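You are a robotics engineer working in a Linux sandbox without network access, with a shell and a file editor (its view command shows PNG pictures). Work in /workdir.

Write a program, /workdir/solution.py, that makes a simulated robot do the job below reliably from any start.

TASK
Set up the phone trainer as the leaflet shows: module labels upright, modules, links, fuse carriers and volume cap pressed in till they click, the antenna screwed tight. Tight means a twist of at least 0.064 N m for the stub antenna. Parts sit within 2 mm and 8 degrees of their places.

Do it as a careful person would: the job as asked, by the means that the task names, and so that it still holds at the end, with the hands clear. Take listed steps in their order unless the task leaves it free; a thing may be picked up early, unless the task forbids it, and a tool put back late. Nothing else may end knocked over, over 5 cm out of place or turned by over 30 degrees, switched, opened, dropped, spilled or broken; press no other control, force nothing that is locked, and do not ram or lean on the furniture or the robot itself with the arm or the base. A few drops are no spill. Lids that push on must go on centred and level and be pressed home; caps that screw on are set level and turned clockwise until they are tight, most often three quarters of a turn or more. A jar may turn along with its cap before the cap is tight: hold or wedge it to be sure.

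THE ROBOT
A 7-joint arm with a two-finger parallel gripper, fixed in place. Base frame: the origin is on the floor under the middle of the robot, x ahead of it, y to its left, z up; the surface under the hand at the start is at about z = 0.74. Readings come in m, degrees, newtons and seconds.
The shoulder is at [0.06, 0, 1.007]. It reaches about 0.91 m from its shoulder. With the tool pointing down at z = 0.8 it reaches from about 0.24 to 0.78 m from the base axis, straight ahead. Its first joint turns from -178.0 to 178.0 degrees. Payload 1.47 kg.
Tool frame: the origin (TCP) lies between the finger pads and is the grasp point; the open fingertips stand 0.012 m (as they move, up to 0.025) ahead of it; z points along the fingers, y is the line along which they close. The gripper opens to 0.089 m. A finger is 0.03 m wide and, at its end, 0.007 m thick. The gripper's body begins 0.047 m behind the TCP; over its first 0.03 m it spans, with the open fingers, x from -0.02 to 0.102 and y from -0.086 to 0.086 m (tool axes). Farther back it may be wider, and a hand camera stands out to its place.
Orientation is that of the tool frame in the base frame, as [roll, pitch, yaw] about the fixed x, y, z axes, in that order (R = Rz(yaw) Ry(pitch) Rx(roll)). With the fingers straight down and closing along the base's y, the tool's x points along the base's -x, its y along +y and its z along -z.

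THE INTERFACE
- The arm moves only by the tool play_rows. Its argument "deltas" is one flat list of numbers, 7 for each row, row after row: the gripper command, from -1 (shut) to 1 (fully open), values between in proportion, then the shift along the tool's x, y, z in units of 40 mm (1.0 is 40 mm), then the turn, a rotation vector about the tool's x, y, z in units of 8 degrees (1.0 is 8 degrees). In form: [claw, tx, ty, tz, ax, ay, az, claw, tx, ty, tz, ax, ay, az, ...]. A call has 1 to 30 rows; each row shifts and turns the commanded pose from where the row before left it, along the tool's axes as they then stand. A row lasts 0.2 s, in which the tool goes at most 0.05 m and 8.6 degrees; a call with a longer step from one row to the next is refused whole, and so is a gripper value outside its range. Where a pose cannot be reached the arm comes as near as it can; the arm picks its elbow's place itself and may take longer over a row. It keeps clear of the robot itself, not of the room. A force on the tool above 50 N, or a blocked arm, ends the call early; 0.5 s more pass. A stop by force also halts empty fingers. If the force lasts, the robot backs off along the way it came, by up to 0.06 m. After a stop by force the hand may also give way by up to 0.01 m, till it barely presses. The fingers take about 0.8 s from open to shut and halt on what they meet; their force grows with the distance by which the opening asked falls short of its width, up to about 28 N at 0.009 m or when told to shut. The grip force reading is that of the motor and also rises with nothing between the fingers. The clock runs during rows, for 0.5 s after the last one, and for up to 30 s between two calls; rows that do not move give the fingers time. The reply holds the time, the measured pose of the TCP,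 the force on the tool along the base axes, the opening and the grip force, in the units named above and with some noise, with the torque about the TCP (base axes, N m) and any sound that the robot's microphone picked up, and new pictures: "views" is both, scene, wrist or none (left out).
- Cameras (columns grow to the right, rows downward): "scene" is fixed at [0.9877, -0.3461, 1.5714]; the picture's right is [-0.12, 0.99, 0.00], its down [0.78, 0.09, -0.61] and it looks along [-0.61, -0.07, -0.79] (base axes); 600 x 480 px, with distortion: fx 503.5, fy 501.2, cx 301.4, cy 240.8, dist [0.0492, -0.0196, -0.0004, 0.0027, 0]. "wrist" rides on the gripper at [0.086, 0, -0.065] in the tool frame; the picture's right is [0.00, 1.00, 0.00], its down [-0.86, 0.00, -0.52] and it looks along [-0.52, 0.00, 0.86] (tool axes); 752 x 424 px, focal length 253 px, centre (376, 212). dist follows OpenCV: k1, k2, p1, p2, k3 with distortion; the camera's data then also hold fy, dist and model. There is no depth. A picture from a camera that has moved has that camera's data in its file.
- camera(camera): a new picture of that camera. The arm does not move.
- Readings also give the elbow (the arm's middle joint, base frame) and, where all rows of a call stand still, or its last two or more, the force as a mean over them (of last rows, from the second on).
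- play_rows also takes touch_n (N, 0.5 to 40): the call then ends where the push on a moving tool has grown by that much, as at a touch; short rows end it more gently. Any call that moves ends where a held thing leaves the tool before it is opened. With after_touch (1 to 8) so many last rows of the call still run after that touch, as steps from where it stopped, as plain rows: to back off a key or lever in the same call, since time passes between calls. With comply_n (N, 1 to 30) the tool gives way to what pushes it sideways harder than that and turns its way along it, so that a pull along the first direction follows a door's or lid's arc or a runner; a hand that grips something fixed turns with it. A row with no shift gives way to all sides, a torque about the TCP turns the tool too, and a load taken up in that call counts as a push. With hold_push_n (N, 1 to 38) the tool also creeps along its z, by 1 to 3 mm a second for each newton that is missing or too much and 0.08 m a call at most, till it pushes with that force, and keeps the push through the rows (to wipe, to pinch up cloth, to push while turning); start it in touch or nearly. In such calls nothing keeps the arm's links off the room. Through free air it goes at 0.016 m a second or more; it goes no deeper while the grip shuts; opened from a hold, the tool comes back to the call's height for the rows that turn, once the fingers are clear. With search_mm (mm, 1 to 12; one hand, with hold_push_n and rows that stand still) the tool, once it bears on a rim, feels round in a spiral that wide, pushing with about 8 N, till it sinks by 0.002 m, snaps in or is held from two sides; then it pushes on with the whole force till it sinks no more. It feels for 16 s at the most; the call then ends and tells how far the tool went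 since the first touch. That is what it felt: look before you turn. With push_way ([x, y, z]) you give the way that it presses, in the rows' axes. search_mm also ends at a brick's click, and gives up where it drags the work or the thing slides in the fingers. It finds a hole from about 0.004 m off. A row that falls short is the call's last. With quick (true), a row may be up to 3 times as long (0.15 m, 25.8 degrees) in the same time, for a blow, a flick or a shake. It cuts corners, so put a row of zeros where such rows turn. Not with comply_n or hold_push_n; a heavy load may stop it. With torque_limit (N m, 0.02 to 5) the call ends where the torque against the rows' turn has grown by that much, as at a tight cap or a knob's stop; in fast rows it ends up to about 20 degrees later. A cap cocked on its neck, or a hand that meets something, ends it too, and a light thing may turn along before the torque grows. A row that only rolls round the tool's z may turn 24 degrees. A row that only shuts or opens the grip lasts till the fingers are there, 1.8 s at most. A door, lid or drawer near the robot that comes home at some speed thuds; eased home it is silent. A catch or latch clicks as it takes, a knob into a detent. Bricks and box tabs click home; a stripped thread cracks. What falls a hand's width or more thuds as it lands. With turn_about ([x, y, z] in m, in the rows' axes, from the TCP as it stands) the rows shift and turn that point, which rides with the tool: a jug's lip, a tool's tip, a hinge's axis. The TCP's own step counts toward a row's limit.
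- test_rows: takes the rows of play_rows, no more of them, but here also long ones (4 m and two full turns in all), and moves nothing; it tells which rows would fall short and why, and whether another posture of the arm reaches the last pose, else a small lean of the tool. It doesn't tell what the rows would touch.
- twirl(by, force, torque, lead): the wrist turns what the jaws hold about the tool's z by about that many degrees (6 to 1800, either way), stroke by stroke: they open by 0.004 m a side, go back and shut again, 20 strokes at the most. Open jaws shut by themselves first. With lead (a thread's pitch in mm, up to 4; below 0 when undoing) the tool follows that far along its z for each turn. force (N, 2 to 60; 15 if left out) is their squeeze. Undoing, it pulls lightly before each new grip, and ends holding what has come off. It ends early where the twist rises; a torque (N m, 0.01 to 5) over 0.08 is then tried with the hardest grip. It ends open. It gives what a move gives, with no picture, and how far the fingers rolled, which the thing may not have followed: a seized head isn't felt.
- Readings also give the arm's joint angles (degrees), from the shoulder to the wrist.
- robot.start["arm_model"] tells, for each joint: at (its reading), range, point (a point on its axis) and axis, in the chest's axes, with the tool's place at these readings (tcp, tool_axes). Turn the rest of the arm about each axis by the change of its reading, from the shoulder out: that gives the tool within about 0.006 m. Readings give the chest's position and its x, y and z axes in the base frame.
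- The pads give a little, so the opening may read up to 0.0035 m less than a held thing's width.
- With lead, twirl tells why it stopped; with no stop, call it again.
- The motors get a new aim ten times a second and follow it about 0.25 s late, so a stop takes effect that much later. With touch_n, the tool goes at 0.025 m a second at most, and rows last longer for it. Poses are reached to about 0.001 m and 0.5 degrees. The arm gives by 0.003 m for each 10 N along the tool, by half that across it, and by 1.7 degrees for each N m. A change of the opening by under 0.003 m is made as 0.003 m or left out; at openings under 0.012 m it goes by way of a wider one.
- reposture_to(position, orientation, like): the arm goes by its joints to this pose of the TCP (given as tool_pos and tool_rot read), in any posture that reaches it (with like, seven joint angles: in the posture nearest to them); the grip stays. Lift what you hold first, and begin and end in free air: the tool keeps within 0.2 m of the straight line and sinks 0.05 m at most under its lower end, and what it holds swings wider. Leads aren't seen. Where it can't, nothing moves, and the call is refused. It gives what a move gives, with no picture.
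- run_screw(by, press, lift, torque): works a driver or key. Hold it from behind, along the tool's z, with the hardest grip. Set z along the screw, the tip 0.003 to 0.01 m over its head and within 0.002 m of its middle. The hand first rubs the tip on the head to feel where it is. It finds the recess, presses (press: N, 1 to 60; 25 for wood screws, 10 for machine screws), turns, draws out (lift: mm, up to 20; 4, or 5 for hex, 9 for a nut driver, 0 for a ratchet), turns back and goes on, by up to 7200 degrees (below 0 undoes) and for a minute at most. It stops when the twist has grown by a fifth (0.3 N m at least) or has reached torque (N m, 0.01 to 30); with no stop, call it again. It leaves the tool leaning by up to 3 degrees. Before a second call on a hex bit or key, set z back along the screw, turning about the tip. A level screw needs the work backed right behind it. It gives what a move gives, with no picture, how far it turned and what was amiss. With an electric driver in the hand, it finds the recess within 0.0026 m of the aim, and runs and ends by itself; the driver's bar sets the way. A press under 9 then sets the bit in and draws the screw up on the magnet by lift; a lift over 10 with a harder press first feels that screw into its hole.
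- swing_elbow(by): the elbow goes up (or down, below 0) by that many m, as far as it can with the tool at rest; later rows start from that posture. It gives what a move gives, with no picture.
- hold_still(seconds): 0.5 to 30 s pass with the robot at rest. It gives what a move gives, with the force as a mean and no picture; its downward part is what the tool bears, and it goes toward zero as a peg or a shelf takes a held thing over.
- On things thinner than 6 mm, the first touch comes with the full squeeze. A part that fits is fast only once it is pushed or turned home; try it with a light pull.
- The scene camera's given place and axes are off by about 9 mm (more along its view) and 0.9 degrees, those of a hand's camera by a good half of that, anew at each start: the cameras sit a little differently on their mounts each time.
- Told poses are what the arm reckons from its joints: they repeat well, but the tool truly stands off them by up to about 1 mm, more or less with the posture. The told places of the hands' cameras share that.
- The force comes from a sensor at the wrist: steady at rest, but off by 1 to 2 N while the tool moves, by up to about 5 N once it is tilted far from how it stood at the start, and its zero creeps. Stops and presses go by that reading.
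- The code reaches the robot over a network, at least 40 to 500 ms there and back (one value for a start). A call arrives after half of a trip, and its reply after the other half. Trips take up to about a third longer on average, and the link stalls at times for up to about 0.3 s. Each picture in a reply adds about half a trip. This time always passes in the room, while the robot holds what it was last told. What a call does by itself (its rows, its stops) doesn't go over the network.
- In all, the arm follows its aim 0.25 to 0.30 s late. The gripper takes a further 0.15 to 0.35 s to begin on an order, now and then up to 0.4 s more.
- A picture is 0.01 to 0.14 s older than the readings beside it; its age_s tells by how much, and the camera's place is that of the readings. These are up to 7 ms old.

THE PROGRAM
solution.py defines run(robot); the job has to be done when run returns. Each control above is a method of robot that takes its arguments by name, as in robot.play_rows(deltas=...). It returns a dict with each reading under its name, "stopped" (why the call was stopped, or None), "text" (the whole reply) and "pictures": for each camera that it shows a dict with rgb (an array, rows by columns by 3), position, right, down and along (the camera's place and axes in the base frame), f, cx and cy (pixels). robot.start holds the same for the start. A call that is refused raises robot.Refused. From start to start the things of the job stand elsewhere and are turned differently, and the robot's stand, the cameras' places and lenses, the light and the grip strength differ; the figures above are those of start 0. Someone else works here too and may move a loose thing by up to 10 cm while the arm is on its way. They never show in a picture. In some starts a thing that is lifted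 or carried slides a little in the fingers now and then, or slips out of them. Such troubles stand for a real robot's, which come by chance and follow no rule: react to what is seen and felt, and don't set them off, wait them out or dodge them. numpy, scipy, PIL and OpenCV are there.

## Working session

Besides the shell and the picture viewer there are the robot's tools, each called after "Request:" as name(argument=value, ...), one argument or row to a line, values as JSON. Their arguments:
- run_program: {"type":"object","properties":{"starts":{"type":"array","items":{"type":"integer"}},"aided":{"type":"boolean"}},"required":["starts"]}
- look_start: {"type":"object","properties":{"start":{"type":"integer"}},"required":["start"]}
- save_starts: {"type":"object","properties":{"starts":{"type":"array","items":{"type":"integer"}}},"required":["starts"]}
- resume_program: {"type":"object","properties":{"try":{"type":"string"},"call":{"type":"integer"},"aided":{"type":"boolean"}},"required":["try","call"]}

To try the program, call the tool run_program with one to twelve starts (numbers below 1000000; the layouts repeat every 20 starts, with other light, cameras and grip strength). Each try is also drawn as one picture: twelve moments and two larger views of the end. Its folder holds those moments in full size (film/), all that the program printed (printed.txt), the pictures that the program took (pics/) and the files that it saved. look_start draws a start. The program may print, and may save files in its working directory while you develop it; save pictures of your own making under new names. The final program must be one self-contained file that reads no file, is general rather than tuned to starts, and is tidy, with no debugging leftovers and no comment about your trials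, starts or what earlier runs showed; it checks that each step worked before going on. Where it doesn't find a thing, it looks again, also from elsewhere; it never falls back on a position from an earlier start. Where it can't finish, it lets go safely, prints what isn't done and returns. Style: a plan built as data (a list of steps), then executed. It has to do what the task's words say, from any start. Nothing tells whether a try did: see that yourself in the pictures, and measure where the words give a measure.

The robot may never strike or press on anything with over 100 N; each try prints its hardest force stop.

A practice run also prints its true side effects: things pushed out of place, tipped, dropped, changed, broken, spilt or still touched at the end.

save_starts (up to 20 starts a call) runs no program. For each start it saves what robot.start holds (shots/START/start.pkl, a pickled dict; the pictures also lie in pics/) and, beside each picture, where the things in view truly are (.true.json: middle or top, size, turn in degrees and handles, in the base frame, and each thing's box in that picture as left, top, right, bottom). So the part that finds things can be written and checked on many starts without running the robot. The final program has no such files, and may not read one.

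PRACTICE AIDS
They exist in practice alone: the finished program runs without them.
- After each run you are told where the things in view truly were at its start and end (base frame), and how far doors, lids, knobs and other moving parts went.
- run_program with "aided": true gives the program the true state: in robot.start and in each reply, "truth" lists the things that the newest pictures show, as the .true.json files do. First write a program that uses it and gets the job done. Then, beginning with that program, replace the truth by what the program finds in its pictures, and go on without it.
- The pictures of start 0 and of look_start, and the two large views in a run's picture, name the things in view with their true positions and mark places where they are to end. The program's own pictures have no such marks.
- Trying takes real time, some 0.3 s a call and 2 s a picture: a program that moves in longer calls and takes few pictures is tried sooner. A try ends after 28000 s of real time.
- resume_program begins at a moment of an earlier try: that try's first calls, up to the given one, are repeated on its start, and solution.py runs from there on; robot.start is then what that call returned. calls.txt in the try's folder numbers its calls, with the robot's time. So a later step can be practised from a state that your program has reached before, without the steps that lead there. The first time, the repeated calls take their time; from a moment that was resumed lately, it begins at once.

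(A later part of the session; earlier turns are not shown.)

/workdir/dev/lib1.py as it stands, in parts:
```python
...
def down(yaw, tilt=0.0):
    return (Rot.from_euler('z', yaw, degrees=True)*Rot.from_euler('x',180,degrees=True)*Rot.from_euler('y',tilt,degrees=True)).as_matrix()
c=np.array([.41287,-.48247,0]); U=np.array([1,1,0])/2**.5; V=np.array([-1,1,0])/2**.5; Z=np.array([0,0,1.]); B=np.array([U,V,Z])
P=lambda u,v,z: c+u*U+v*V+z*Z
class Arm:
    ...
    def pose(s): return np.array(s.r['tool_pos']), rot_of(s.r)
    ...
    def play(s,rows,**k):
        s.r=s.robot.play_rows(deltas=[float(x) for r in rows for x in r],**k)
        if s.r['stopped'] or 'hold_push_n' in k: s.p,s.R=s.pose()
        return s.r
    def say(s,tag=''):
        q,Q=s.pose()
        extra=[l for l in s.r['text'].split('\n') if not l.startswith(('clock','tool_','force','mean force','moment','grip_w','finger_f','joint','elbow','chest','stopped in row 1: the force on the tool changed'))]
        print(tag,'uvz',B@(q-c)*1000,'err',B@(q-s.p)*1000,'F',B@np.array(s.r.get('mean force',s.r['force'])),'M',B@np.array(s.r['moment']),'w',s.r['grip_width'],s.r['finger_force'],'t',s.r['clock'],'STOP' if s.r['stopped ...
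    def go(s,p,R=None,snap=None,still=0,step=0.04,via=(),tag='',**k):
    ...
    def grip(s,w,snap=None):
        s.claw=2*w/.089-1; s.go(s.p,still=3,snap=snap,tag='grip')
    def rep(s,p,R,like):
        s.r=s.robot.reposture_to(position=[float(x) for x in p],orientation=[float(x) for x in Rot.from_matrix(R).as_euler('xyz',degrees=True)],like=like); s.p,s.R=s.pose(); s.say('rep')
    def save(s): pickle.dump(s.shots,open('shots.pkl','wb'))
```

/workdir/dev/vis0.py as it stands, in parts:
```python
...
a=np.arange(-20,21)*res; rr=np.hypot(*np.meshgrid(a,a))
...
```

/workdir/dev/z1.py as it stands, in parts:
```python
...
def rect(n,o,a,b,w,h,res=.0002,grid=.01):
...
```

View /workdir/dev/a.png

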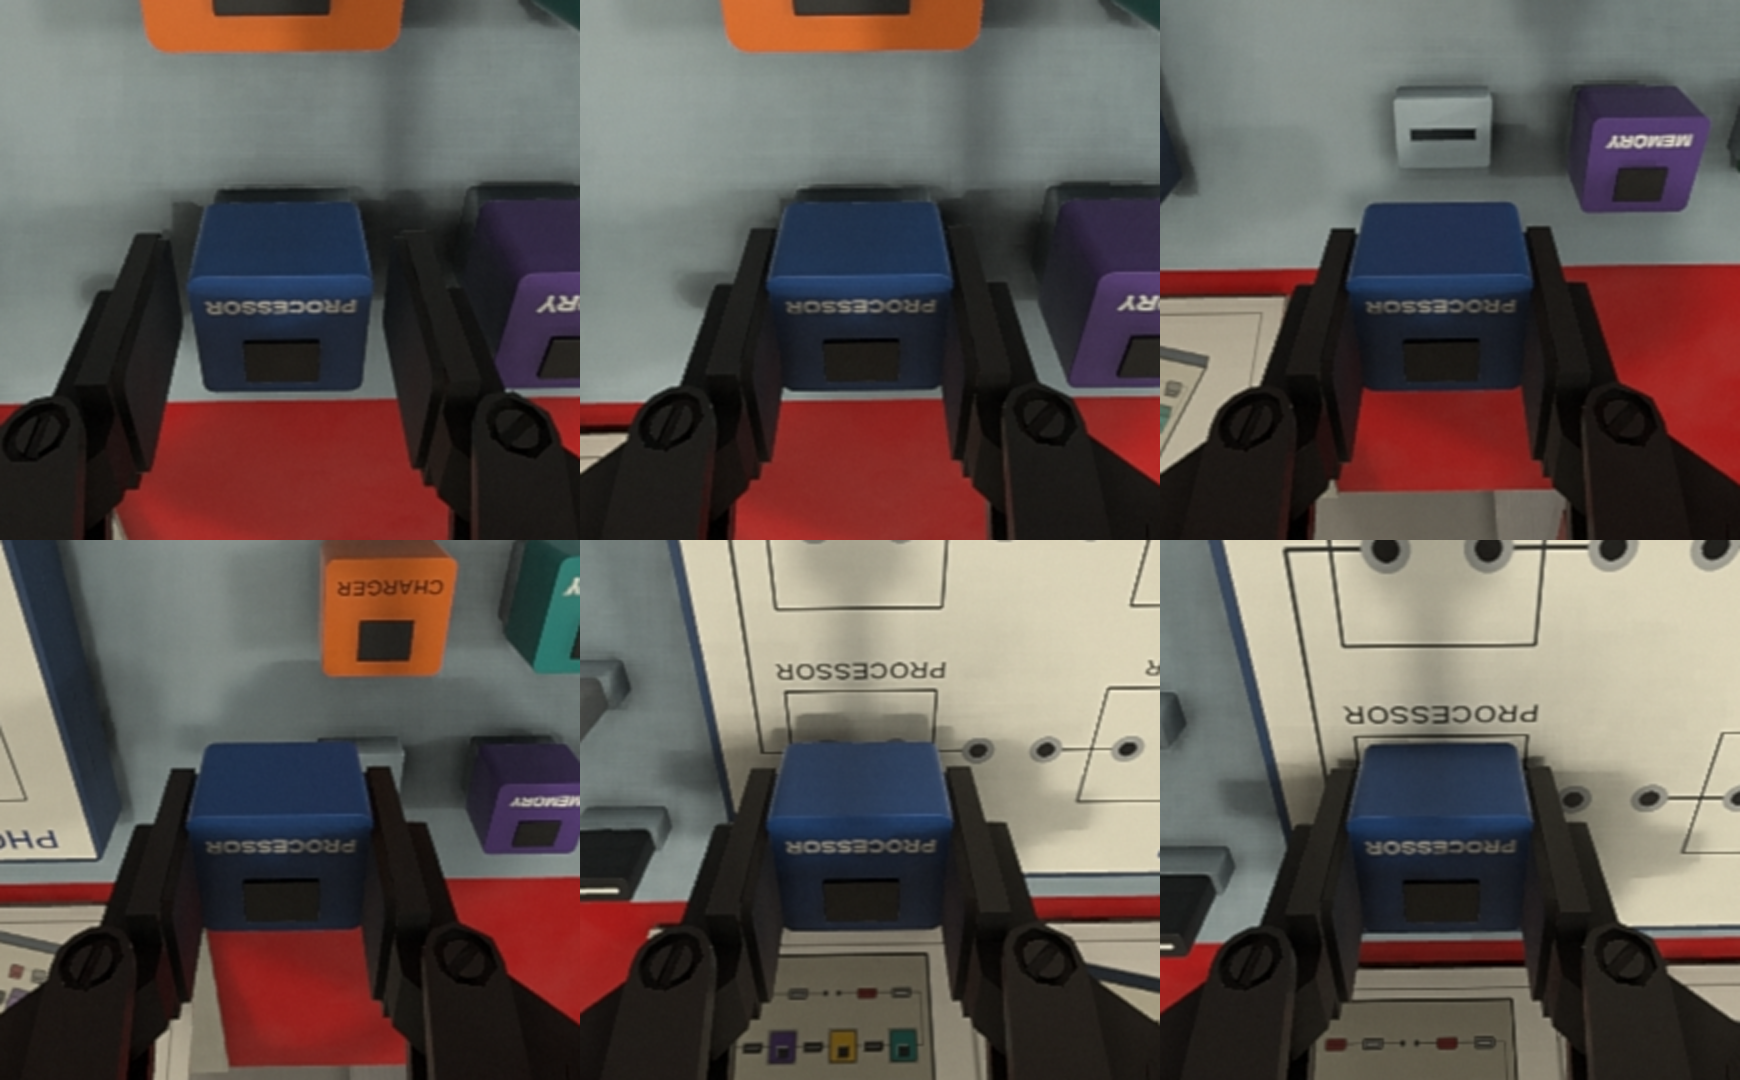

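```bash
cd /workdir; cat > dev/z2.py <<'E'
import sys; sys.path.insert(0,'dev')
from z1 import *
rows=[[rect(n,(.146,.096,.7745),X,Y,.04,.04,.000125,.005) for n in ('c3','c4','c5','c7','l0')],[rect(n,(.132,-.066,.7745),X,Y,.04,.04,.000125,.005) for n in ('c3','c4','c1','c7','l4')]]
cv2.imwrite('dev/a.png',np.vstack([np.hstack(r) for r in rows]))
E
python3 dev/z2.py
```

```text
(no output)
```

View /workdir/dev/a.png

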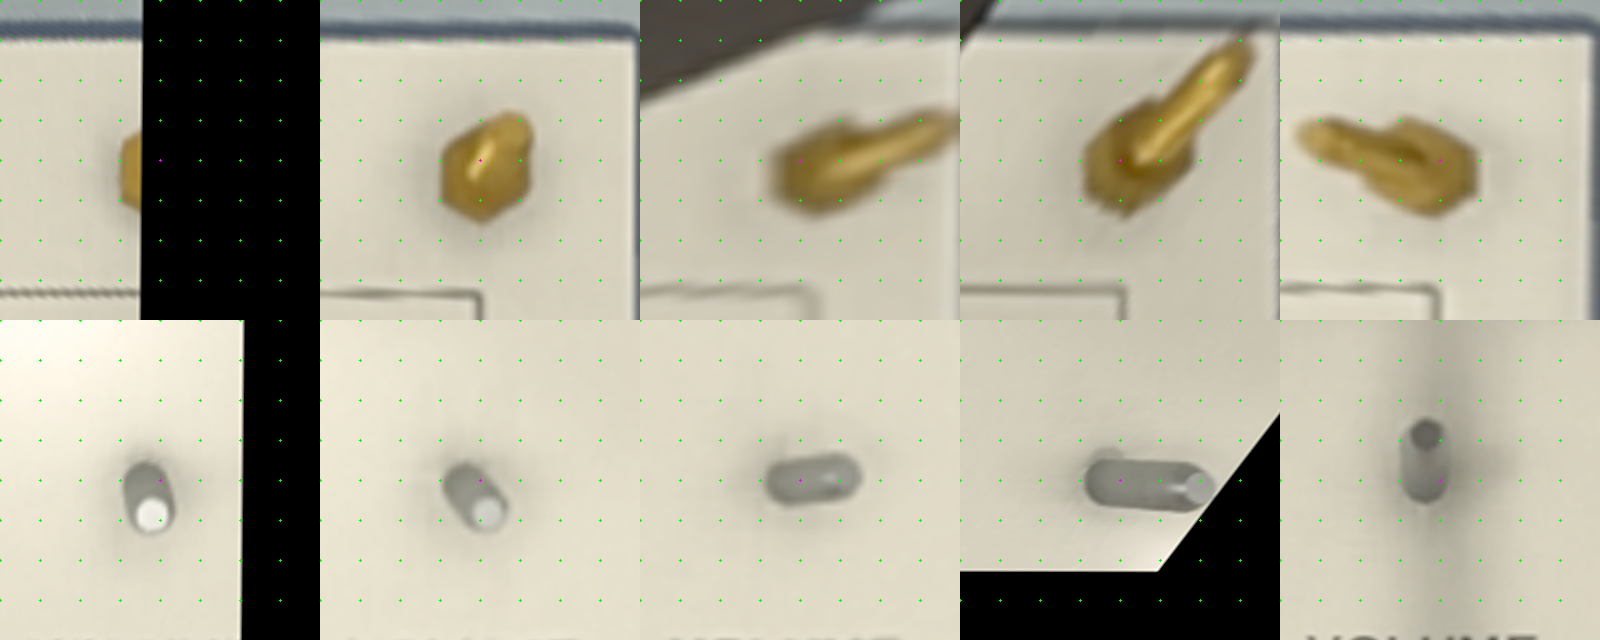

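```bash
cd /workdir; sed -i 's/c=np.array(\[.41287,-.48247,0\])/c=np.array([.41428,-.48388,0])/' dev/lib1.py; cat dev/lib1.py > solution.py; cat >> solution.py <<'E'
def run(robot):
    a=Arm(robot)
    p,R=a.pose()
    a.go([p[0],p[1],1.13])
    a.go(P(0,0.06,1.12))
    a.rep(P(0,0.06,1.10),down(45),[-53,15,0,85,0,80,-98])
    a.go(P(0.2,0.05,0.88),down(45))
    def pick(u,v,z,w,n):
        a.grip(w)
        a.go(P(u,v,.84),via=[P(u,v,.843)],snap=n+'pre',still=1)
        a.go(P(u,v,z),via=[P(u,v,z+.003)],still=1,tag='around')
        a.grip(0,n+'gripped')
        a.go(P(u,v,.86),tag='lift')
    pick(.2157,.114,.788,.026,'a')
    u,v=.084,.062
    a.go(P(u+.002,v+.001,.822),via=[P(u,v,.86),P(u+.002,v+.001,.825)],snap='ahover',still=1)
    a.go(P(u+.002,v+.001,.80),touch_n=2,tag='touch')
    a.play([[-1,0,0,0,0,0,0]]*5,hold_push_n=25,search_mm=4,views='wrist'); a.say('search'); a.shots['ahome']=a.r
    a.grip(.026); a.go(P(u,v,.86))
    pick(.2157,-.008,.788,.026,'b')
    u,v=0,0
    a.go(P(u,v,.822),via=[P(u,v,.86),P(u,v,.825)],snap='bhover',still=1)
    a.go(P(u,v,.80),touch_n=3,tag='touch')
    for k in range(12):
        a.go(a.p-Z*.002+V*.001*(a.r['force'][2]>2),still=2,tag='push')
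        if a.r['force'][2]>36 or 'heard' in a.r['text']: break
    a.go(a.p+V*.002,still=2,tag='side')
    a.go(a.p-V*.004,still=2,tag='side')
    a.go(a.p+V*.002+U*.002,still=2,tag='side')
    a.go(a.p-U*.002,still=2,tag='side')
    a.go(a.p+Z*.003,still=2,tag='up')
    a.grip(.026); a.go(P(u,v,.86))
    a.go(P(.3,-.03,.86),down(45))
    pick(.336,-.0705,.7735,.036,'c')
    u,v=.130,-.064
    a.go(P(u,v,.822),via=[P(u,v,.86),P(u,v,.825)],snap='chover',still=1)
    a.go(P(u,v,.80),touch_n=3,tag='touch')
    for k in range(12):
        a.go(a.p-Z*.002+V*.001*(a.r['force'][2]>2),still=2,tag='push')
        if a.r['force'][2]>36 or 'heard' in a.r['text']: break
    a.go(a.p,snap='chome')
    a.grip(.036); a.go(P(u,v,.87))
    a.go(P(.276,-.009,.87))
    pick(.276,-.009,.800,.026,'d')
    u,v=.146,.096
    a.go(P(u,v,.845),via=[P(u,v,.87),P(u,v,.848)],snap='dhover',still=1)
    a.go(P(u,v,.825),touch_n=3,tag='touch')
    a.go(a.p,snap='dset')
    a.save()
E
```

```text
(no output)
```

Request:
run_program(
  starts=[3],
)

```text
start 3: the program ran to its end; ended at 121 s after 72 calls; force stops 0; side effects: trainer aerial is still touched; picture: runs/006_start3/film.png
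truly, at the start (base frame, m): phone trainer panel middle [0.414, -0.484, 0.764], turned 45.0 degrees; orange charger module middle [0.214, -0.67, 0.762], turned 45.0 degrees; green battery module middle [0.067, -0.704, 0.762], turned 45.0 degrees; red power module middle [0.226, -0.771, 0.762], turned 45.0 degrees; blue processor module middle [0.158, -0.613, 0.762], turned 45.0 degrees; teal display module middle [0.169, -0.715, 0.762], turned 45.0 degrees; yellow audio module middle [0.271, -0.726, 0.762], turned 45.0 degrees; purple memory module middle [0.112, -0.658, 0.762], turned 45.0 degrees; white radio module middle [0.124, -0.76, 0.762], turned 45.0 degrees; black bridging link middle [0.486, -0.25, 0.761], turned 45.0 degrees; black bridging link middle [0.571, -0.165, 0.761], turned 45.0 degrees; black bridging link middle [0.572, -0.251, 0.761], turned 45.0 degrees; black bridging link middle [0.614, -0.209, 0.761], turned 45.0 degrees; black bridging link middle [0.573, -0.337, 0.761], turned 45.0 degrees; black bridging link middle [0.66, -0.339, 0.761], turned 45.0 degrees; red bridging link middle [0.528, -0.207, 0.761], turned 45.0 degrees
truly, at the end (base frame, m): phone trainer panel middle [0.414, -0.484, 0.764], turned 45.0 degrees; orange charger module middle [0.214, -0.67, 0.762], turned 45.0 degrees; green battery module middle [0.067, -0.704, 0.762], turned 45.0 degrees; red power module middle [0.226, -0.771, 0.762], turned 45.0 degrees; blue processor module middle [0.158, -0.613, 0.762], turned 45.0 degrees; teal display module middle [0.169, -0.715, 0.762], turned 45.0 degrees; yellow audio module middle [0.271, -0.726, 0.762], turned 45.0 degrees; purple memory module middle [0.112, -0.658, 0.762], turned 45.0 degrees; white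 radio module middle [0.124, -0.76, 0.762], turned 45.0 degrees; black bridging link middle [0.43, -0.381, 0.78], turned 45.0 degrees; black bridging link middle [0.571, -0.165, 0.761], turned 45.0 degrees; black bridging link middle [0.572, -0.251, 0.761], turned 45.0 degrees; black bridging link middle [0.614, -0.209, 0.761], turned 45.0 degrees; black bridging link middle [0.414, -0.484, 0.781], turned 45.0 degrees; black bridging link middle [0.66, -0.339, 0.761], turned 45.0 degrees; red bridging link middle [0.528, -0.207, 0.761], turned 45.0 degrees
9 ] F [-0.55 -0.24  9.22] M [ 0.01  0.02 -0.01] w 0.022 28.4 t 91.1 
push uvz [131.45 -63.31 804.9 ] err [ 0.21 -3.79  9.9 ] F [-0.54 -1.08 11.33] M [-0.    0.03 -0.02] w 0.022 27.5 t 92.3 
push uvz [131.38 -63.1  804.9 ] err [ 0.14 -4.58 11.9 ] F [-0.54 -1.53 13.13] M [-0.    0.01 -0.02] w 0.022 27.7 t 93.6 
push uvz [131.31 -63.03 804.8 ] err [ 0.07 -5.51 13.8 ] F [-0.45 -1.9  14.85] M [ 0.    0.   -0.02] w 0.022 27.8 t 94.8 
push uvz [131.24 -62.96 804.8 ] err [-0.   -6.43 15.8 ] F [-0.37 -2.48 16.73] M [-0.01  0.03 -0.02] w 0.022 28.1 t 96.1 
push uvz [131.17 -63.17 804.7 ] err [-0.07 -7.65 17.7 ] F [-0.32 -3.17 18.72] M [-0.03  0.01 -0.01] w 0.022 28.3 t 97.3 
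push uvz [131.17 -63.03 804.6 ] err [-0.07 -8.51 19.6 ] F [-0.19 -3.73 20.77] M [-0.02 -0.01 -0.01] w 0.022 28.6 t 98.6 
push uvz [131.17 -63.03 804.3 ] err [-0.07 -9.51 21.3 ] F [-1.09 -2.33 23.21] M [-0.03  0.04 -0.01] w 0.022 27.9 t 99.8 
push uvz [131.17 -62.89 803.4 ] err [ -0.07 -10.36  22.4 ] F [-1.   -3.75 23.45] M [-0.02  0.04 -0.01] w 0.022 27.9 t 101.1 
chome uvz [131.17 -62.89 803.4 ] err [ -0.07 -10.36  22.4 ] F [-1.02 -3.78 23.47] M [-0.01  0.06 -0.01] w 0.022 27.4 t 101.9 
grip uvz [131.1  -62.96 803.  ] err [ -0.14 -10.43  22.  ] F [ 0.15 -0.23  0.57] M [ 0.01  0.02 -0.02] w 0.036 0.1 t 104.3 
 uvz [130.53 -63.81 869.3 ] err [ 0.53  0.19 -0.7 ] F [ 0.21 -0.07 -0.8 ] M [-0.01  0.04  0.  ] w 0.036 0.0 t 105.6 
 uvz [275.49 -10.35 869.9 ] err [-0.51 -1.35 -0.1 ] F [ 0.42 -0.14 -0.2 ] M [-0.01  0.06 -0.02] w 0.036 0.0 t 107.8 
grip uvz [276.62  -9.22 869.8 ] err [ 0.62 -0.22 -0.2 ] F [ 0.28 -0.18 -0.21] M [-0.01  0.04 -0.01] w 0.0259 0.0 t 110.4 
dpre uvz [276.41  -9.29 839.5 ] err [ 0.41 -0.29 -0.5 ] F [ 0.07 -0.49 -0.1 ] M [ 0.05  0.02 -0.01] w 0.0259 0.0 t 111.7 
around uvz [276.27  -9.43 799.9 ] err [ 0.27 -0.43 -0.1 ] F [ 0.14 -0.28 -0.4 ] M [ 0.03  0.01 -0.01] w 0.0259 0.0 t 113.0 
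grip uvz [276.2  -9.5 800. ] err [ 0.2 -0.5  0. ] F [ 0.16 -0.06 -0.28] M [ 0.01  0.02 -0.01] w 0.0112 27.8 t 115.1 
lift uvz [276.05  -9.08 859.3 ] err [ 0.05 -0.08 -0.7 ] F [ 0.28  0.28 -0.7 ] M [-0.04  0.06 -0.01] w 0.0112 27.6 t 116.2 
dhover uvz [145.95  95.57 845.1 ] err [-0.05 -0.43  0.1 ] F [ 0.21 -0.21 -0.1 ] M [ 0.01  0.04 -0.01] w 0.0112 28.3 t 118.4 
touch uvz [145.52  96.   835.7 ] err [0. 0. 0.] F [-0.21 -0.35  1.1 ] M [ 0.06  0.01 -0.01] w 0.0112 27.7 t 119.9 STOP
dset uvz [145.66  96.   835.7 ] err [ 0.14 -0.    0.  ] F [-1.29 -0.86  0.39] M [ 0.05  0.04 -0.01] w 0.0112 28.0 t 120.8
```

```bash
cd /workdir; cat runs/006_start3/printed.txt | sed 's/stopped in row [0-9]*: the force on the tool changed.*//' | grep -E "^(touch|push|search|side|up|.hover|grip)" | sed 's/  */ /g' | cut -c1-330 | head -50; python3 -c "
import pickle, numpy as np, cv2
S=pickle.load(open('runs/006_start3/shots.pkl','rb'))
w=lambda k:cv2.resize((255*(S[k]['pictures']['wrist']['rgb'][170:370,300:450,::-1]/255.)**.7).astype('u1'),None,fx=2.5,fy=2.5,interpolation=cv2.INTER_CUBIC)
cv2.imwrite('dev/a.png',np.vstack([np.hstack([w(a) for a in r]) for r in [('agripped','ahover','ahome','cgripped'),('chover','chome','dgripped','dhover')]]))
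"
```

```text
grip uvz [200.75 48.83 880.8 ] err [ 0.75 -1.17 0.8 ] F [ 0.31 -0.16 0. ] M [ 0.02 0.06 -0.01] w 0.0259 0.1 t 16.2 
grip uvz [217.15 114.45 787.8 ] err [ 1.45 0.45 -0.2 ] F [0.18 2.36 0.77] M [ 0.11 0.04 -0.01] w 0.0121 27.3 t 21.1 
ahover uvz [ 87.04 61.56 822.3 ] err [ 1.04 -1.44 0.3 ] F [ 0.28 -0.42 0.2 ] M [ 0.05 0.04 -0.01] w 0.0121 27.8 t 24.4 
touch uvz [ 86.9 61.84 816.9 ] err [0. 0. 0.] F [0.14 0. 1. ] M [ 0.01 -0.01 0. ] w 0.0121 28.3 t 25.7 STOP
search uvz [ 83.72 62.06 805.8 ] err [0. 0. 0.] F [-0.01 1.24 8.79] M [ 0.03 0.01 -0.01] w 0.0121 28.1 t 31.1 STOP the tool went since the first touch: [-0.0027, -0.0017, -0.0111] heard: snap stopped in row 5: it sank and bears again, or is held from two sides; the commanded pose is now the measured one
grip uvz [ 83.72 62.06 805.9 ] err [0. 0. 0.1] F [ 0.08 -0.46 0.23] M [ 0.05 0.01 -0.01] w 0.0259 0.1 t 33.2 
grip uvz [ 83.93 61.42 860. ] err [-0.07 -0.58 0. ] F [ 0.29 -0.39 0.16] M [0.06 0.03 0. ] w 0.0259 0.0 t 35.8 
grip uvz [215.53 -8.23 787.6 ] err [-0.17 -0.23 -0.4 ] F [ 0.28 -0.45 0.21] M [ 0.05 0.05 -0.01] w 0.0121 27.7 t 41.0 
bhover uvz [ -0.42 -0.31 821.9 ] err [-0.42 -0.31 -0.1 ] F [ 0.14 -0.42 0.1 ] M [ 0.06 0.01 -0.01] w 0.0121 28.6 t 44.7 
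touch uvz [ -0.99 -0.59 815.6 ] err [0. 0. 0.] F [0.14 0. 0.3 ] M [-0.02 0.06 0. ] w 0.0121 28.0 t 46.1 STOP
push uvz [ -0.85 -0.59 815.7 ] err [ 0.14 -0. 2.1 ] F [-0.96 1. 3.39] M [0.05 0.09 0.02] w 0.0121 27.8 t 47.3 
push uvz [ -1.27 0.4 811.5 ] err [-0.28 -0.01 -0.1 ] F [-1.8 -0.51 1.14] M [0.01 0.13 0. ] w 0.0121 28.2 t 48.6 
push uvz [ -1.27 0.4 810.1 ] err [-0.28 -0.01 0.5 ] F [-2.22 -0.44 0.94] M [0.01 0.13 0. ] w 0.0121 28.5 t 49.8 
push uvz [ -1.27 0.25 808.5 ] err [-0.28 -0.15 0.9 ] F [-2.45 -0.95 0.89] M [-0.01 0.11 -0.01] w 0.0121 27.5 t 51.1 
push uvz [ -1.27 0.11 806.9 ] err [-0.28 -0.29 1.3 ] F [-2.46 0.23 2.53] M [0.04 0.11 0. ] w 0.0121 27.7 t 52.4 
push uvz [ -1.2 0.18 806.9 ] err [-0.21 -1.22 3.3 ] F [-3.35 -0.58 3.92] M [ 0.02 0.13 -0.01] w 0.0121 27.6 t 53.6 
push uvz [ -1.2 0.33 806.8 ] err [-0.21 -2.08 5.2 ] F [-3.14 -0.74 6.24] M [-0.01 0.11 -0.02] w 0.0121 27.9 t 54.9 
push uvz [ -1.13 0.4 806.8 ] err [-0.14 -3.01 7.2 ] F [-2.86 -0.99 8.63] M [ 0.03 0.11 -0.02] w 0.0121 27.9 t 56.1 
push uvz [ -1.2 0.47 806.8 ] err [-0.21 -3.94 9.2 ] F [-2.6 -1.25 11.13] M [ 0.02 0.06 -0.03] w 0.0121 27.9 t 57.4 
push uvz [ -1.2 0.61 806.7 ] err [-0.21 -4.8 11.1 ] F [-2.41 -1.85 13.54] M [-0.01 0.05 -0.02] w 0.0121 28.4 t 58.6 
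push uvz [ -1.2 0.75 806.6 ] err [-0.21 -5.66 13. ] F [-2.19 -2.21 15.94] M [-0. 0.03 -0.02] w 0.0121 27.6 t 59.9 
push uvz [ -1.13 0.68 806.6 ] err [-0.14 -6.73 15. ] F [-1.88 -0.72 19.01] M [ 0.06 0.04 -0.01] w 0.0121 28.3 t 61.1 
side uvz [ -1.06 1.03 806.7 ] err [-0.07 -8.37 15.1 ] F [-1.85 -3.95 17.77] M [-0.08 0.04 -0.03] w 0.0121 28.3 t 62.4 
side uvz [ -1.27 0.25 806.7 ] err [-0.28 -5.15 15.1 ] F [-1.82 1.98 20.26] M [ 0.18 0.03 -0.01] w 0.0121 27.9 t 63.6 
side uvz [ -1.13 0.68 806.8 ] err [-2.14 -6.73 15.2 ] F [-3.88 -2.98 18.31] M [ 0.06 0.08 -0.03] w 0.0121 27.8 t 64.8 
side uvz [ -1.27 0.82 806.8 ] err [-0.28 -6.59 15.2 ] F [-2.04 -2.91 18.49] M [ 0.07 0.01 -0.02] w 0.0121 27.4 t 66.1 
up uvz [ -1.27 0.82 806.8 ] err [-0.28 -6.59 12.2 ] F [-2.38 -3.87 14.6 ] M [ 0.06 0.06 -0.02] w 0.0121 27.8 t 67.4 
grip uvz [ -1.2 0.61 807.2 ] err [-0.21 -6.8 12.6 ] F [-0.12 -0.66 0.17] M [ 0.08 0.02 -0.01] w 0.0259 0.1 t 70.0 
grip uvz [300.66 -29.44 859.7 ] err [ 0.66 0.56 -0.3 ] F [ 0.13 -0.4 -0.09] M [ 0.04 0.02 -0.01] w 0.036 0.1 t 75.3 
grip uvz [337.78 -70.24 773.8 ] err [1.78 0.26 0.3 ] F [ 0.12 -0.42 -0.05] M [0.06 0.01 0. ] w 0.022 28.1 t 80.4 
chover uvz [131.03 -63.6 822. ] err [1.03 0.4 0. ] F [-0.07 -0.35 -0.3 ] M [ 0.04 -0.01 -0.01] w 0.022 27.8 t 84.3 
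touch uvz [131.24 -63.53 805. ] err [0. 0. 0.] F [-0.07 -0.21 0.6 ] M [-0.01 -0.01 -0.02] w 0.022 27.7 t 86.1 STOP
push uvz [131.24 -63.95 805. ] err [-0. -0.42 2. ] F [0.04 0.48 2.92] M [ 0.01 0.02 -0.01] w 0.022 28.0 t 87.3 
push uvz [131.17 -63.88 805. ] err [-0.07 -1.35 4. ] F [0.02 1.2 5.35] M [ 0.03 -0. -0.02] w 0.022 28.1 t 88.6 
push uvz [131.24 -63.81 804.9 ] err [ 0. -2.28 5.9 ] F [-0.71 0.57 7.2 ] M [ 0.02 0.02 -0.01] w 0.022 27.6 t 89.8 
push uvz [131.38 -63.67 804.9 ] err [ 0.14 -3.14 7.9 ] F [-0.55 -0.24 9.22] M [ 0.01 0.02 -0.01] w 0.022 28.4 t 91.1 
push uvz [131.45 -63.31 804.9 ] err [ 0.21 -3.79 9.9 ] F [-0.54 -1.08 11.33] M [-0. 0.03 -0.02] w 0.022 27.5 t 92.3 
push uvz [131.38 -63.1 804.9 ] err [ 0.14 -4.58 11.9 ] F [-0.54 -1.53 13.13] M [-0. 0.01 -0.02] w 0.022 27.7 t 93.6 
push uvz [131.31 -63.03 804.8 ] err [ 0.07 -5.51 13.8 ] F [-0.45 -1.9 14.85] M [ 0. 0. -0.02] w 0.022 27.8 t 94.8 
push uvz [131.24 -62.96 804.8 ] err [-0. -6.43 15.8 ] F [-0.37 -2.48 16.73] M [-0.01 0.03 -0.02] w 0.022 28.1 t 96.1 
push uvz [131.17 -63.17 804.7 ] err [-0.07 -7.65 17.7 ] F [-0.32 -3.17 18.72] M [-0.03 0.01 -0.01] w 0.022 28.3 t 97.3 
push uvz [131.17 -63.03 804.6 ] err [-0.07 -8.51 19.6 ] F [-0.19 -3.73 20.77] M [-0.02 -0.01 -0.01] w 0.022 28.6 t 98.6 
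push uvz [131.17 -63.03 804.3 ] err [-0.07 -9.51 21.3 ] F [-1.09 -2.33 23.21] M [-0.03 0.04 -0.01] w 0.022 27.9 t 99.8 
push uvz [131.17 -62.89 803.4 ] err [ -0.07 -10.36 22.4 ] F [-1. -3.75 23.45] M [-0.02 0.04 -0.01] w 0.022 27.9 t 101.1 
grip uvz [131.1 -62.96 803. ] err [ -0.14 -10.43 22. ] F [ 0.15 -0.23 0.57] M [ 0.01 0.02 -0.02] w 0.036 0.1 t 104.3 
grip uvz [276.62 -9.22 869.8 ] err [ 0.62 -0.22 -0.2 ] F [ 0.28 -0.18 -0.21] M [-0.01 0.04 -0.01] w 0.0259 0.0 t 110.4 
grip uvz [276.2 -9.5 800. ] err [ 0.2 -0.5 0. ] F [ 0.16 -0.06 -0.28] M [ 0.01 0.02 -0.01] w 0.0112 27.8 t 115.1 
dhover uvz [145.95 95.57 845.1 ] err [-0.05 -0.43 0.1 ] F [ 0.21 -0.21 -0.1 ] M [ 0.01 0.04 -0.01] w 0.0112 28.3 t 118.4 
touch uvz [145.52 96. 835.7 ] err [0. 0. 0.] F [-0.21 -0.35 1.1 ] M [ 0.06 0.01 -0.01] w 0.0112 27.7 t 119.9 STOP
```

View /workdir/dev/a.png

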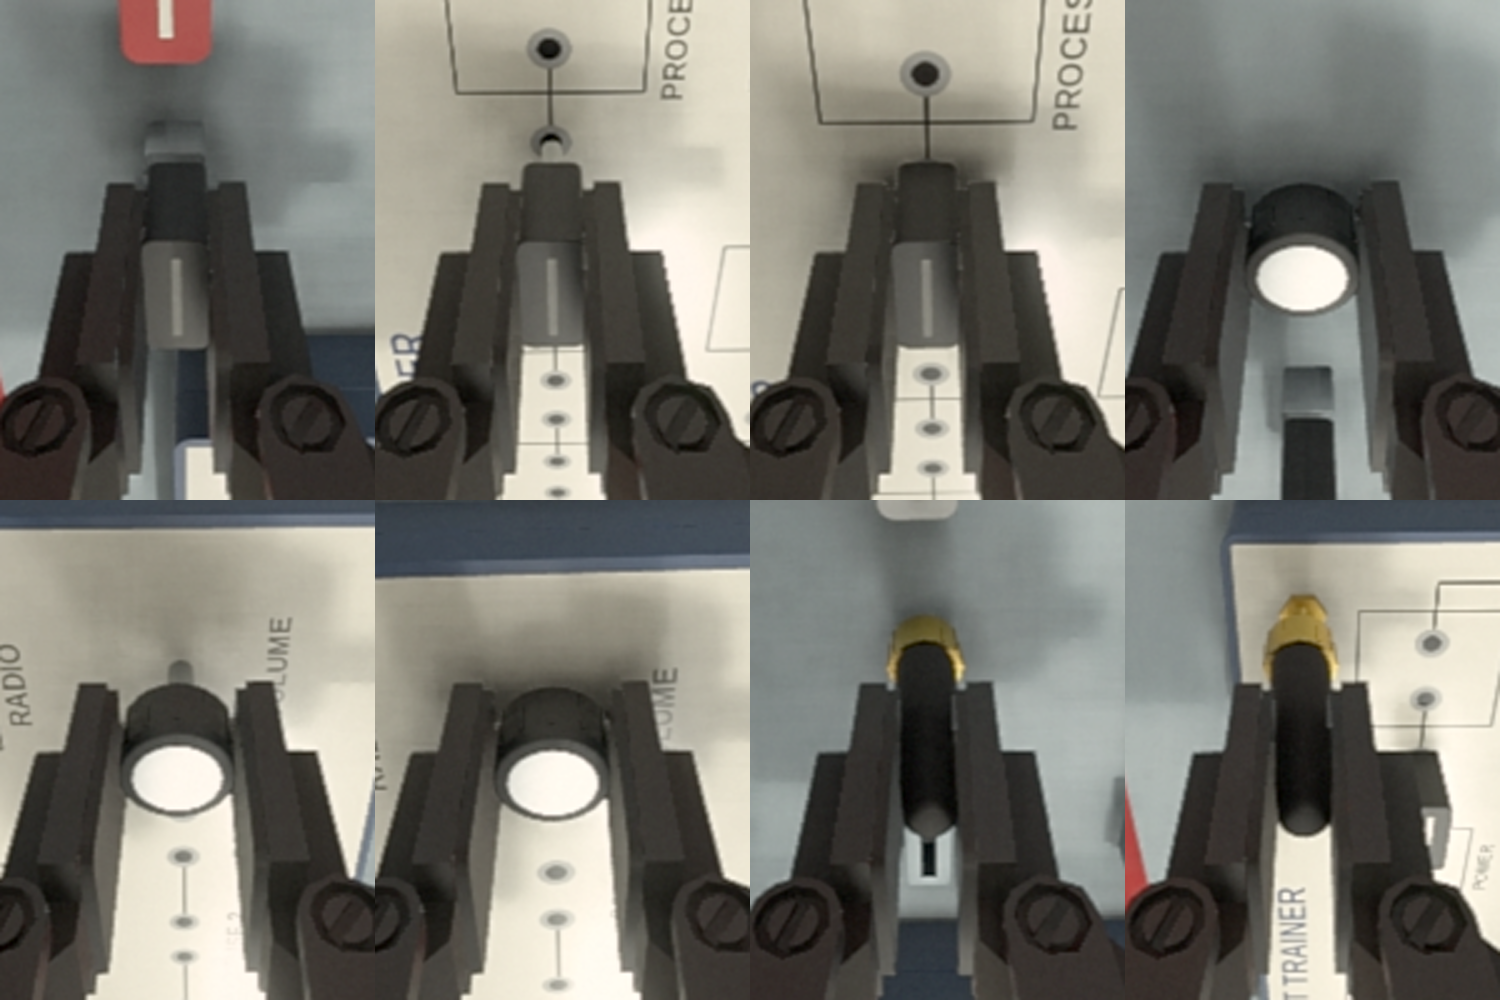

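```bash
cd /workdir; cat dev/lib1.py > solution.py; cat >> solution.py <<'E'
def run(robot):
    a=Arm(robot)
    a.say('start')
    for k in range(3):
        a.r=robot.twirl(by=720,force=20,torque=0.1,lead=0.7); a.p,a.R=a.pose(); a.say('twirl'); print(a.r['tool_rot'],a.r['joint angles'])
        a.shots['tw%d'%k]=robot.camera(camera='wrist')
        if a.r['stopped'] or 'twist' in a.r['text']: break
    a.claw=2*.03/.089-1
    a.go(a.p,still=3)
    a.go(a.p*[1,1,0]+Z*.88)
    a.go(P(.13,0,.88),down(45),snap='view')
    a.grip(0)
    for u,v,z in [(0,0,.83),(.130,-.064,.825)]:
        a.go(P(u,v,z),via=[P(u,v,.86),P(u,v,z+.003)],still=1,snap='above%g'%u)
        a.go(P(u,v,z-.02),touch_n=3,tag='touch')
        for k in range(14):
            a.go(a.p-Z*.003+V*.0013,still=2,tag='push')
            if a.r['force'][2]>42 or 'heard' in a.r['text']: break
        a.go(P(u,v,.86))
    a.go(P(.13,0,.86),down(45),snap='view2')
    a.save()
E
```

```text
(no output)
```

Request:
resume_program(
  try="runs/006_start3",
  call=72,
)

```text
start 3: the program ran to its end; ended at 238 s after 31 calls; force stops 0; side effects: none; picture: runs/007_start3/film.png
truly, at the start (base frame, m): phone trainer panel middle [0.414, -0.484, 0.764], turned 45.0 degrees; orange charger module middle [0.214, -0.67, 0.762], turned 45.0 degrees; green battery module middle [0.067, -0.704, 0.762], turned 45.0 degrees; red power module middle [0.226, -0.771, 0.762], turned 45.0 degrees; blue processor module middle [0.158, -0.613, 0.762], turned 45.0 degrees; teal display module middle [0.169, -0.715, 0.762], turned 45.0 degrees; yellow audio module middle [0.271, -0.726, 0.762], turned 45.0 degrees; purple memory module middle [0.112, -0.658, 0.762], turned 45.0 degrees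; white radio module middle [0.124, -0.76, 0.762], turned 45.0 degrees; black bridging link middle [0.486, -0.25, 0.761], turned 45.0 degrees; black bridging link middle [0.571, -0.165, 0.761], turned 45.0 degrees; black bridging link middle [0.572, -0.251, 0.761], turned 45.0 degrees; black bridging link middle [0.614, -0.209, 0.761], turned 45.0 degrees; black bridging link middle [0.573, -0.337, 0.761], turned 45.0 degrees; black bridging link middle [0.66, -0.339, 0.761], turned 45.0 degrees; red bridging link middle [0.528, -0.207, 0.761], turned 45.0 degrees
truly, at the end (base frame, m): phone trainer panel middle [0.414, -0.484, 0.764], turned 45.0 degrees; orange charger module middle [0.214, -0.67, 0.762], turned 45.0 degrees; green battery module middle [0.067, -0.704, 0.762], turned 45.0 degrees; red power module middle [0.226, -0.771, 0.762], turned 45.0 degrees; blue processor module middle [0.158, -0.613, 0.762], turned 45.0 degrees; teal display module middle [0.169, -0.715, 0.762], turned 45.0 degrees; yellow audio module middle [0.271, -0.726, 0.762], turned 45.0 degrees; purple memory module middle [0.112, -0.658, 0.762], turned 45.0 degrees; white radio module middle [0.124, -0.76, 0.762], turned 45.0 degrees; black bridging link middle [0.429, -0.381, 0.78], turned 45.0 degrees; black bridging link middle [0.571, -0.165, 0.761], turned 45.0 degrees; black bridging link middle [0.572, -0.251, 0.761], turned 45.0 degrees; black bridging link middle [0.614, -0.209, 0.761], turned 45.0 degrees; black bridging link middle [0.414, -0.484, 0.78], turned 45.0 degrees; black bridging link middle [0.66, -0.339, 0.761], turned 45.0 degrees; red bridging link middle [0.528, -0.207, 0.761], turned 45.0 degrees
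 821.8 ] err [ 0.14 -1.3   3.  ] F [-0.47 -0.73  4.27] M [-0.03  0.04 -0.01] w 0.0 21.8 t 211.0 
push uvz [  0.14  -0.59 821.7 ] err [ 0.28 -2.6   5.9 ] F [-0.23 -0.37  8.  ] M [ 0.03 -0.    0.  ] w 0.0 21.9 t 212.2 
push uvz [  0.14  -0.17 821.6 ] err [ 0.28 -3.48  8.8 ] F [ 0.1  -1.13 11.29] M [-0.01  0.    0.01] w 0.0 22.2 t 213.5 
push uvz [ -0.    -0.03 821.6 ] err [ 0.14 -4.63 11.8 ] F [ 0.51 -0.38 15.  ] M [-0.03 -0.03  0.  ] w 0.0 21.7 t 214.7 
push uvz [ -0.21   0.04 821.5 ] err [-0.07 -5.86 14.7 ] F [ 0.86  0.15 18.73] M [ 0.01 -0.04  0.  ] w 0.0 22.0 t 216.0 
push uvz [ -0.35   0.33 821.6 ] err [-0.21 -6.88 17.8 ] F [ 0.36  0.09 22.3 ] M [ 0.01 -0.    0.  ] w 0.0 22.3 t 217.2 
push uvz [ -0.42   0.4  821.5 ] err [-0.28 -8.11 20.7 ] F [ 0.62  0.14 25.94] M [ 0.01 -0.01  0.  ] w 0.0 22.2 t 218.5 
push uvz [ -0.14   0.25 820.4 ] err [-0.   -9.55 22.6 ] F [ 0.99 -0.2  28.83] M [-0.06 -0.09 -0.06] w 0.0 21.6 t 219.7  heard: snap
 uvz [  0.42  -0.31 858.9 ] err [ 0.42 -0.31 -1.1 ] F [ 0.28 -0.28  0.2 ] M [ 0.01  0.03 -0.01] w 0.0 21.6 t 221.6 
above0.13 uvz [130.81 -63.95 823.8 ] err [ 0.81  0.05 -1.2 ] F [ 0.07 -0.21  0.1 ] M [-0.    0.01 -0.02] w 0.0 21.6 t 223.6 
touch uvz [130.32 -64.16 813.8 ] err [0. 0. 0.] F [0.14 0.   0.9 ] M [-0.01  0.02  0.  ] w 0.0 22.1 t 225.1 STOP
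push uvz [130.32 -64.16 813.7 ] err [ 0.  -1.3  2.9] F [ 0.18 -0.18  4.01] M [0.01 0.01 0.  ] w 0.0 22.0 t 226.3 
push uvz [130.18 -63.6  813.6 ] err [-0.14 -2.03  5.8 ] F [ 0.38 -1.56  6.41] M [-0.06 -0.01  0.01] w 0.0 21.6 t 227.6 
push uvz [130.39 -63.53 813.5 ] err [ 0.07 -3.26  8.7 ] F [-0.37 -0.03 10.08] M [0.01 0.04 0.  ] w 0.0 22.3 t 228.8 
push uvz [130.25 -63.39 813.5 ] err [-0.07 -4.42 11.7 ] F [ 0.37 -1.57 12.65] M [-0.05 -0.01  0.  ] w 0.0 22.2 t 230.1 
push uvz [130.25 -63.24 813.4 ] err [-0.07 -5.58 14.6 ] F [-0.33 -1.92 16.05] M [-0.03 -0.01  0.01] w 0.0 22.5 t 231.3 
push uvz [130.32 -63.17 813.3 ] err [ 0.   -6.81 17.5 ] F [-0.23 -2.54 18.09] M [-0.06 -0.01  0.01] w 0.0 21.2 t 232.6 
push uvz [130.25 -63.1  813.2 ] err [-0.07 -8.04 20.4 ] F [-0.2  -1.6  21.66] M [-0.04 -0.02  0.  ] w 0.0 22.1 t 233.8 
push uvz [130.32 -63.03 812.3 ] err [ 0.   -9.27 22.5 ] F [ 0.21 -3.94 23.33] M [-0.13 -0.    0.  ] w 0.0 22.1 t 235.1  heard: snap
 uvz [129.97 -64.23 861.2 ] err [-0.03 -0.23  1.2 ] F [ 0.07 -0.35  0.  ] M [0.03 0.01 0.  ] w 0.0 22.2 t 236.3 
view2 uvz [129.75   0.33 859.6 ] err [-0.25  0.33 -0.4 ] F [-0.14 -0.42 -0.5 ] M [ 0.05 -0.02 -0.01] w 0.0 21.9 t 237.4
```

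```bash
cd /workdir; head -12 runs/007_start3/printed.txt | sed 's/  */ /g' | cut -c1-700; python3 -c "
import pickle, numpy as np, cv2
S=pickle.load(open('runs/007_start3/shots.pkl','rb')); print(S.keys())
w=lambda k:S[k]['pictures']['wrist']['rgb'][:,:,::-1]
cv2.imwrite('dev/a.png',np.vstack([np.hstack([w(a) for a in r]) for r in [('tw0','view'),('above0.13','view2')]]))
"
```

```text
start uvz [145.66 95.86 835.6 ] err [0. 0. 0.] F [-1.29 -0.86 0.39] M [ 0.05 0.04 -0.01] w 0.0112 28.1 t 120.8 
twirl uvz [146.72 95.5 833.2 ] err [0. 0. 0.] F [ 0.15 -0.18 -0.03] M [-0. 0.03 -0.01] w 0.018 0.1 t 161.7 fingers rolled: 720.0 strokes: 5
[179.4, -0.2, -135.7] [-4.8, 20.0, -35.4, 119.2, 15.8, 46.0, 85.8]
twirl uvz [146.58 95.22 831.3 ] err [0. 0. 0.] F [ 0.47 0.23 -0.02] M [-0.08 0.02 0. ] w 0.018 0.0 t 197.3 STOP fingers rolled: 333.0 strokes: 5 stopped: the twist at the wrist rose to the torque asked for
[179.2, 0.3, -74.2] [-13.6, 18.5, -26.0, 119.3, 10.6, 45.2, 28.1]
 uvz [146.58 95.22 831.2 ] err [ 0. 0. -0.1] F [0.25 0.25 0. ] M [-0.08 0.04 0. ] w 0.0301 0.1 t 199.4 
 uvz [146.65 95.29 880. ] err [0.07 0.07 0. ] F [ 0.21 -0.07 0. ] M [-0.01 0.03 -0.01] w 0.0301 0.1 t 200.5 
view uvz [130.39 -0.45 879.3 ] err [ 0.39 -0.45 -0.7 ] F [-0.14 -0.57 0.6 ] M [ 0.04 -0.02 -0.01] w 0.0301 0.0 t 204.1 
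grip uvz [129.97 -0.17 879.4 ] err [-0.03 -0.17 -0.6 ] F [ 0.19 -0.15 0.36] M [-0. 0.06 -0.01] w 0.0 22.2 t 206.2 
above0 uvz [ 0.42 -1.16 829.7 ] err [ 0.42 -1.16 -0.3 ] F [-0.07 -0.21 -0.2 ] M [ 0.01 -0.01 -0.01] w 0.0 22.2 t 208.3 
touch uvz [ -0.14 -0.59 821.8 ] err [0. 0. 0.] F [0.28 0. 1.1 ] M [-0.01 0.02 0. ] w 0.0 21.5 t 209.7 STOP
push uvz [ 0. -0.59 821.8 ] err [ 0.14 -1.3 3. ] F [-0.47 -0.73 4.27] M [-0.03 0.04 -0.01] w 0.0 21.8 t 211.0 
dict_keys(['tw0', 'tw1', 'view', 'above0', 'above0.13', 'view2'])
```

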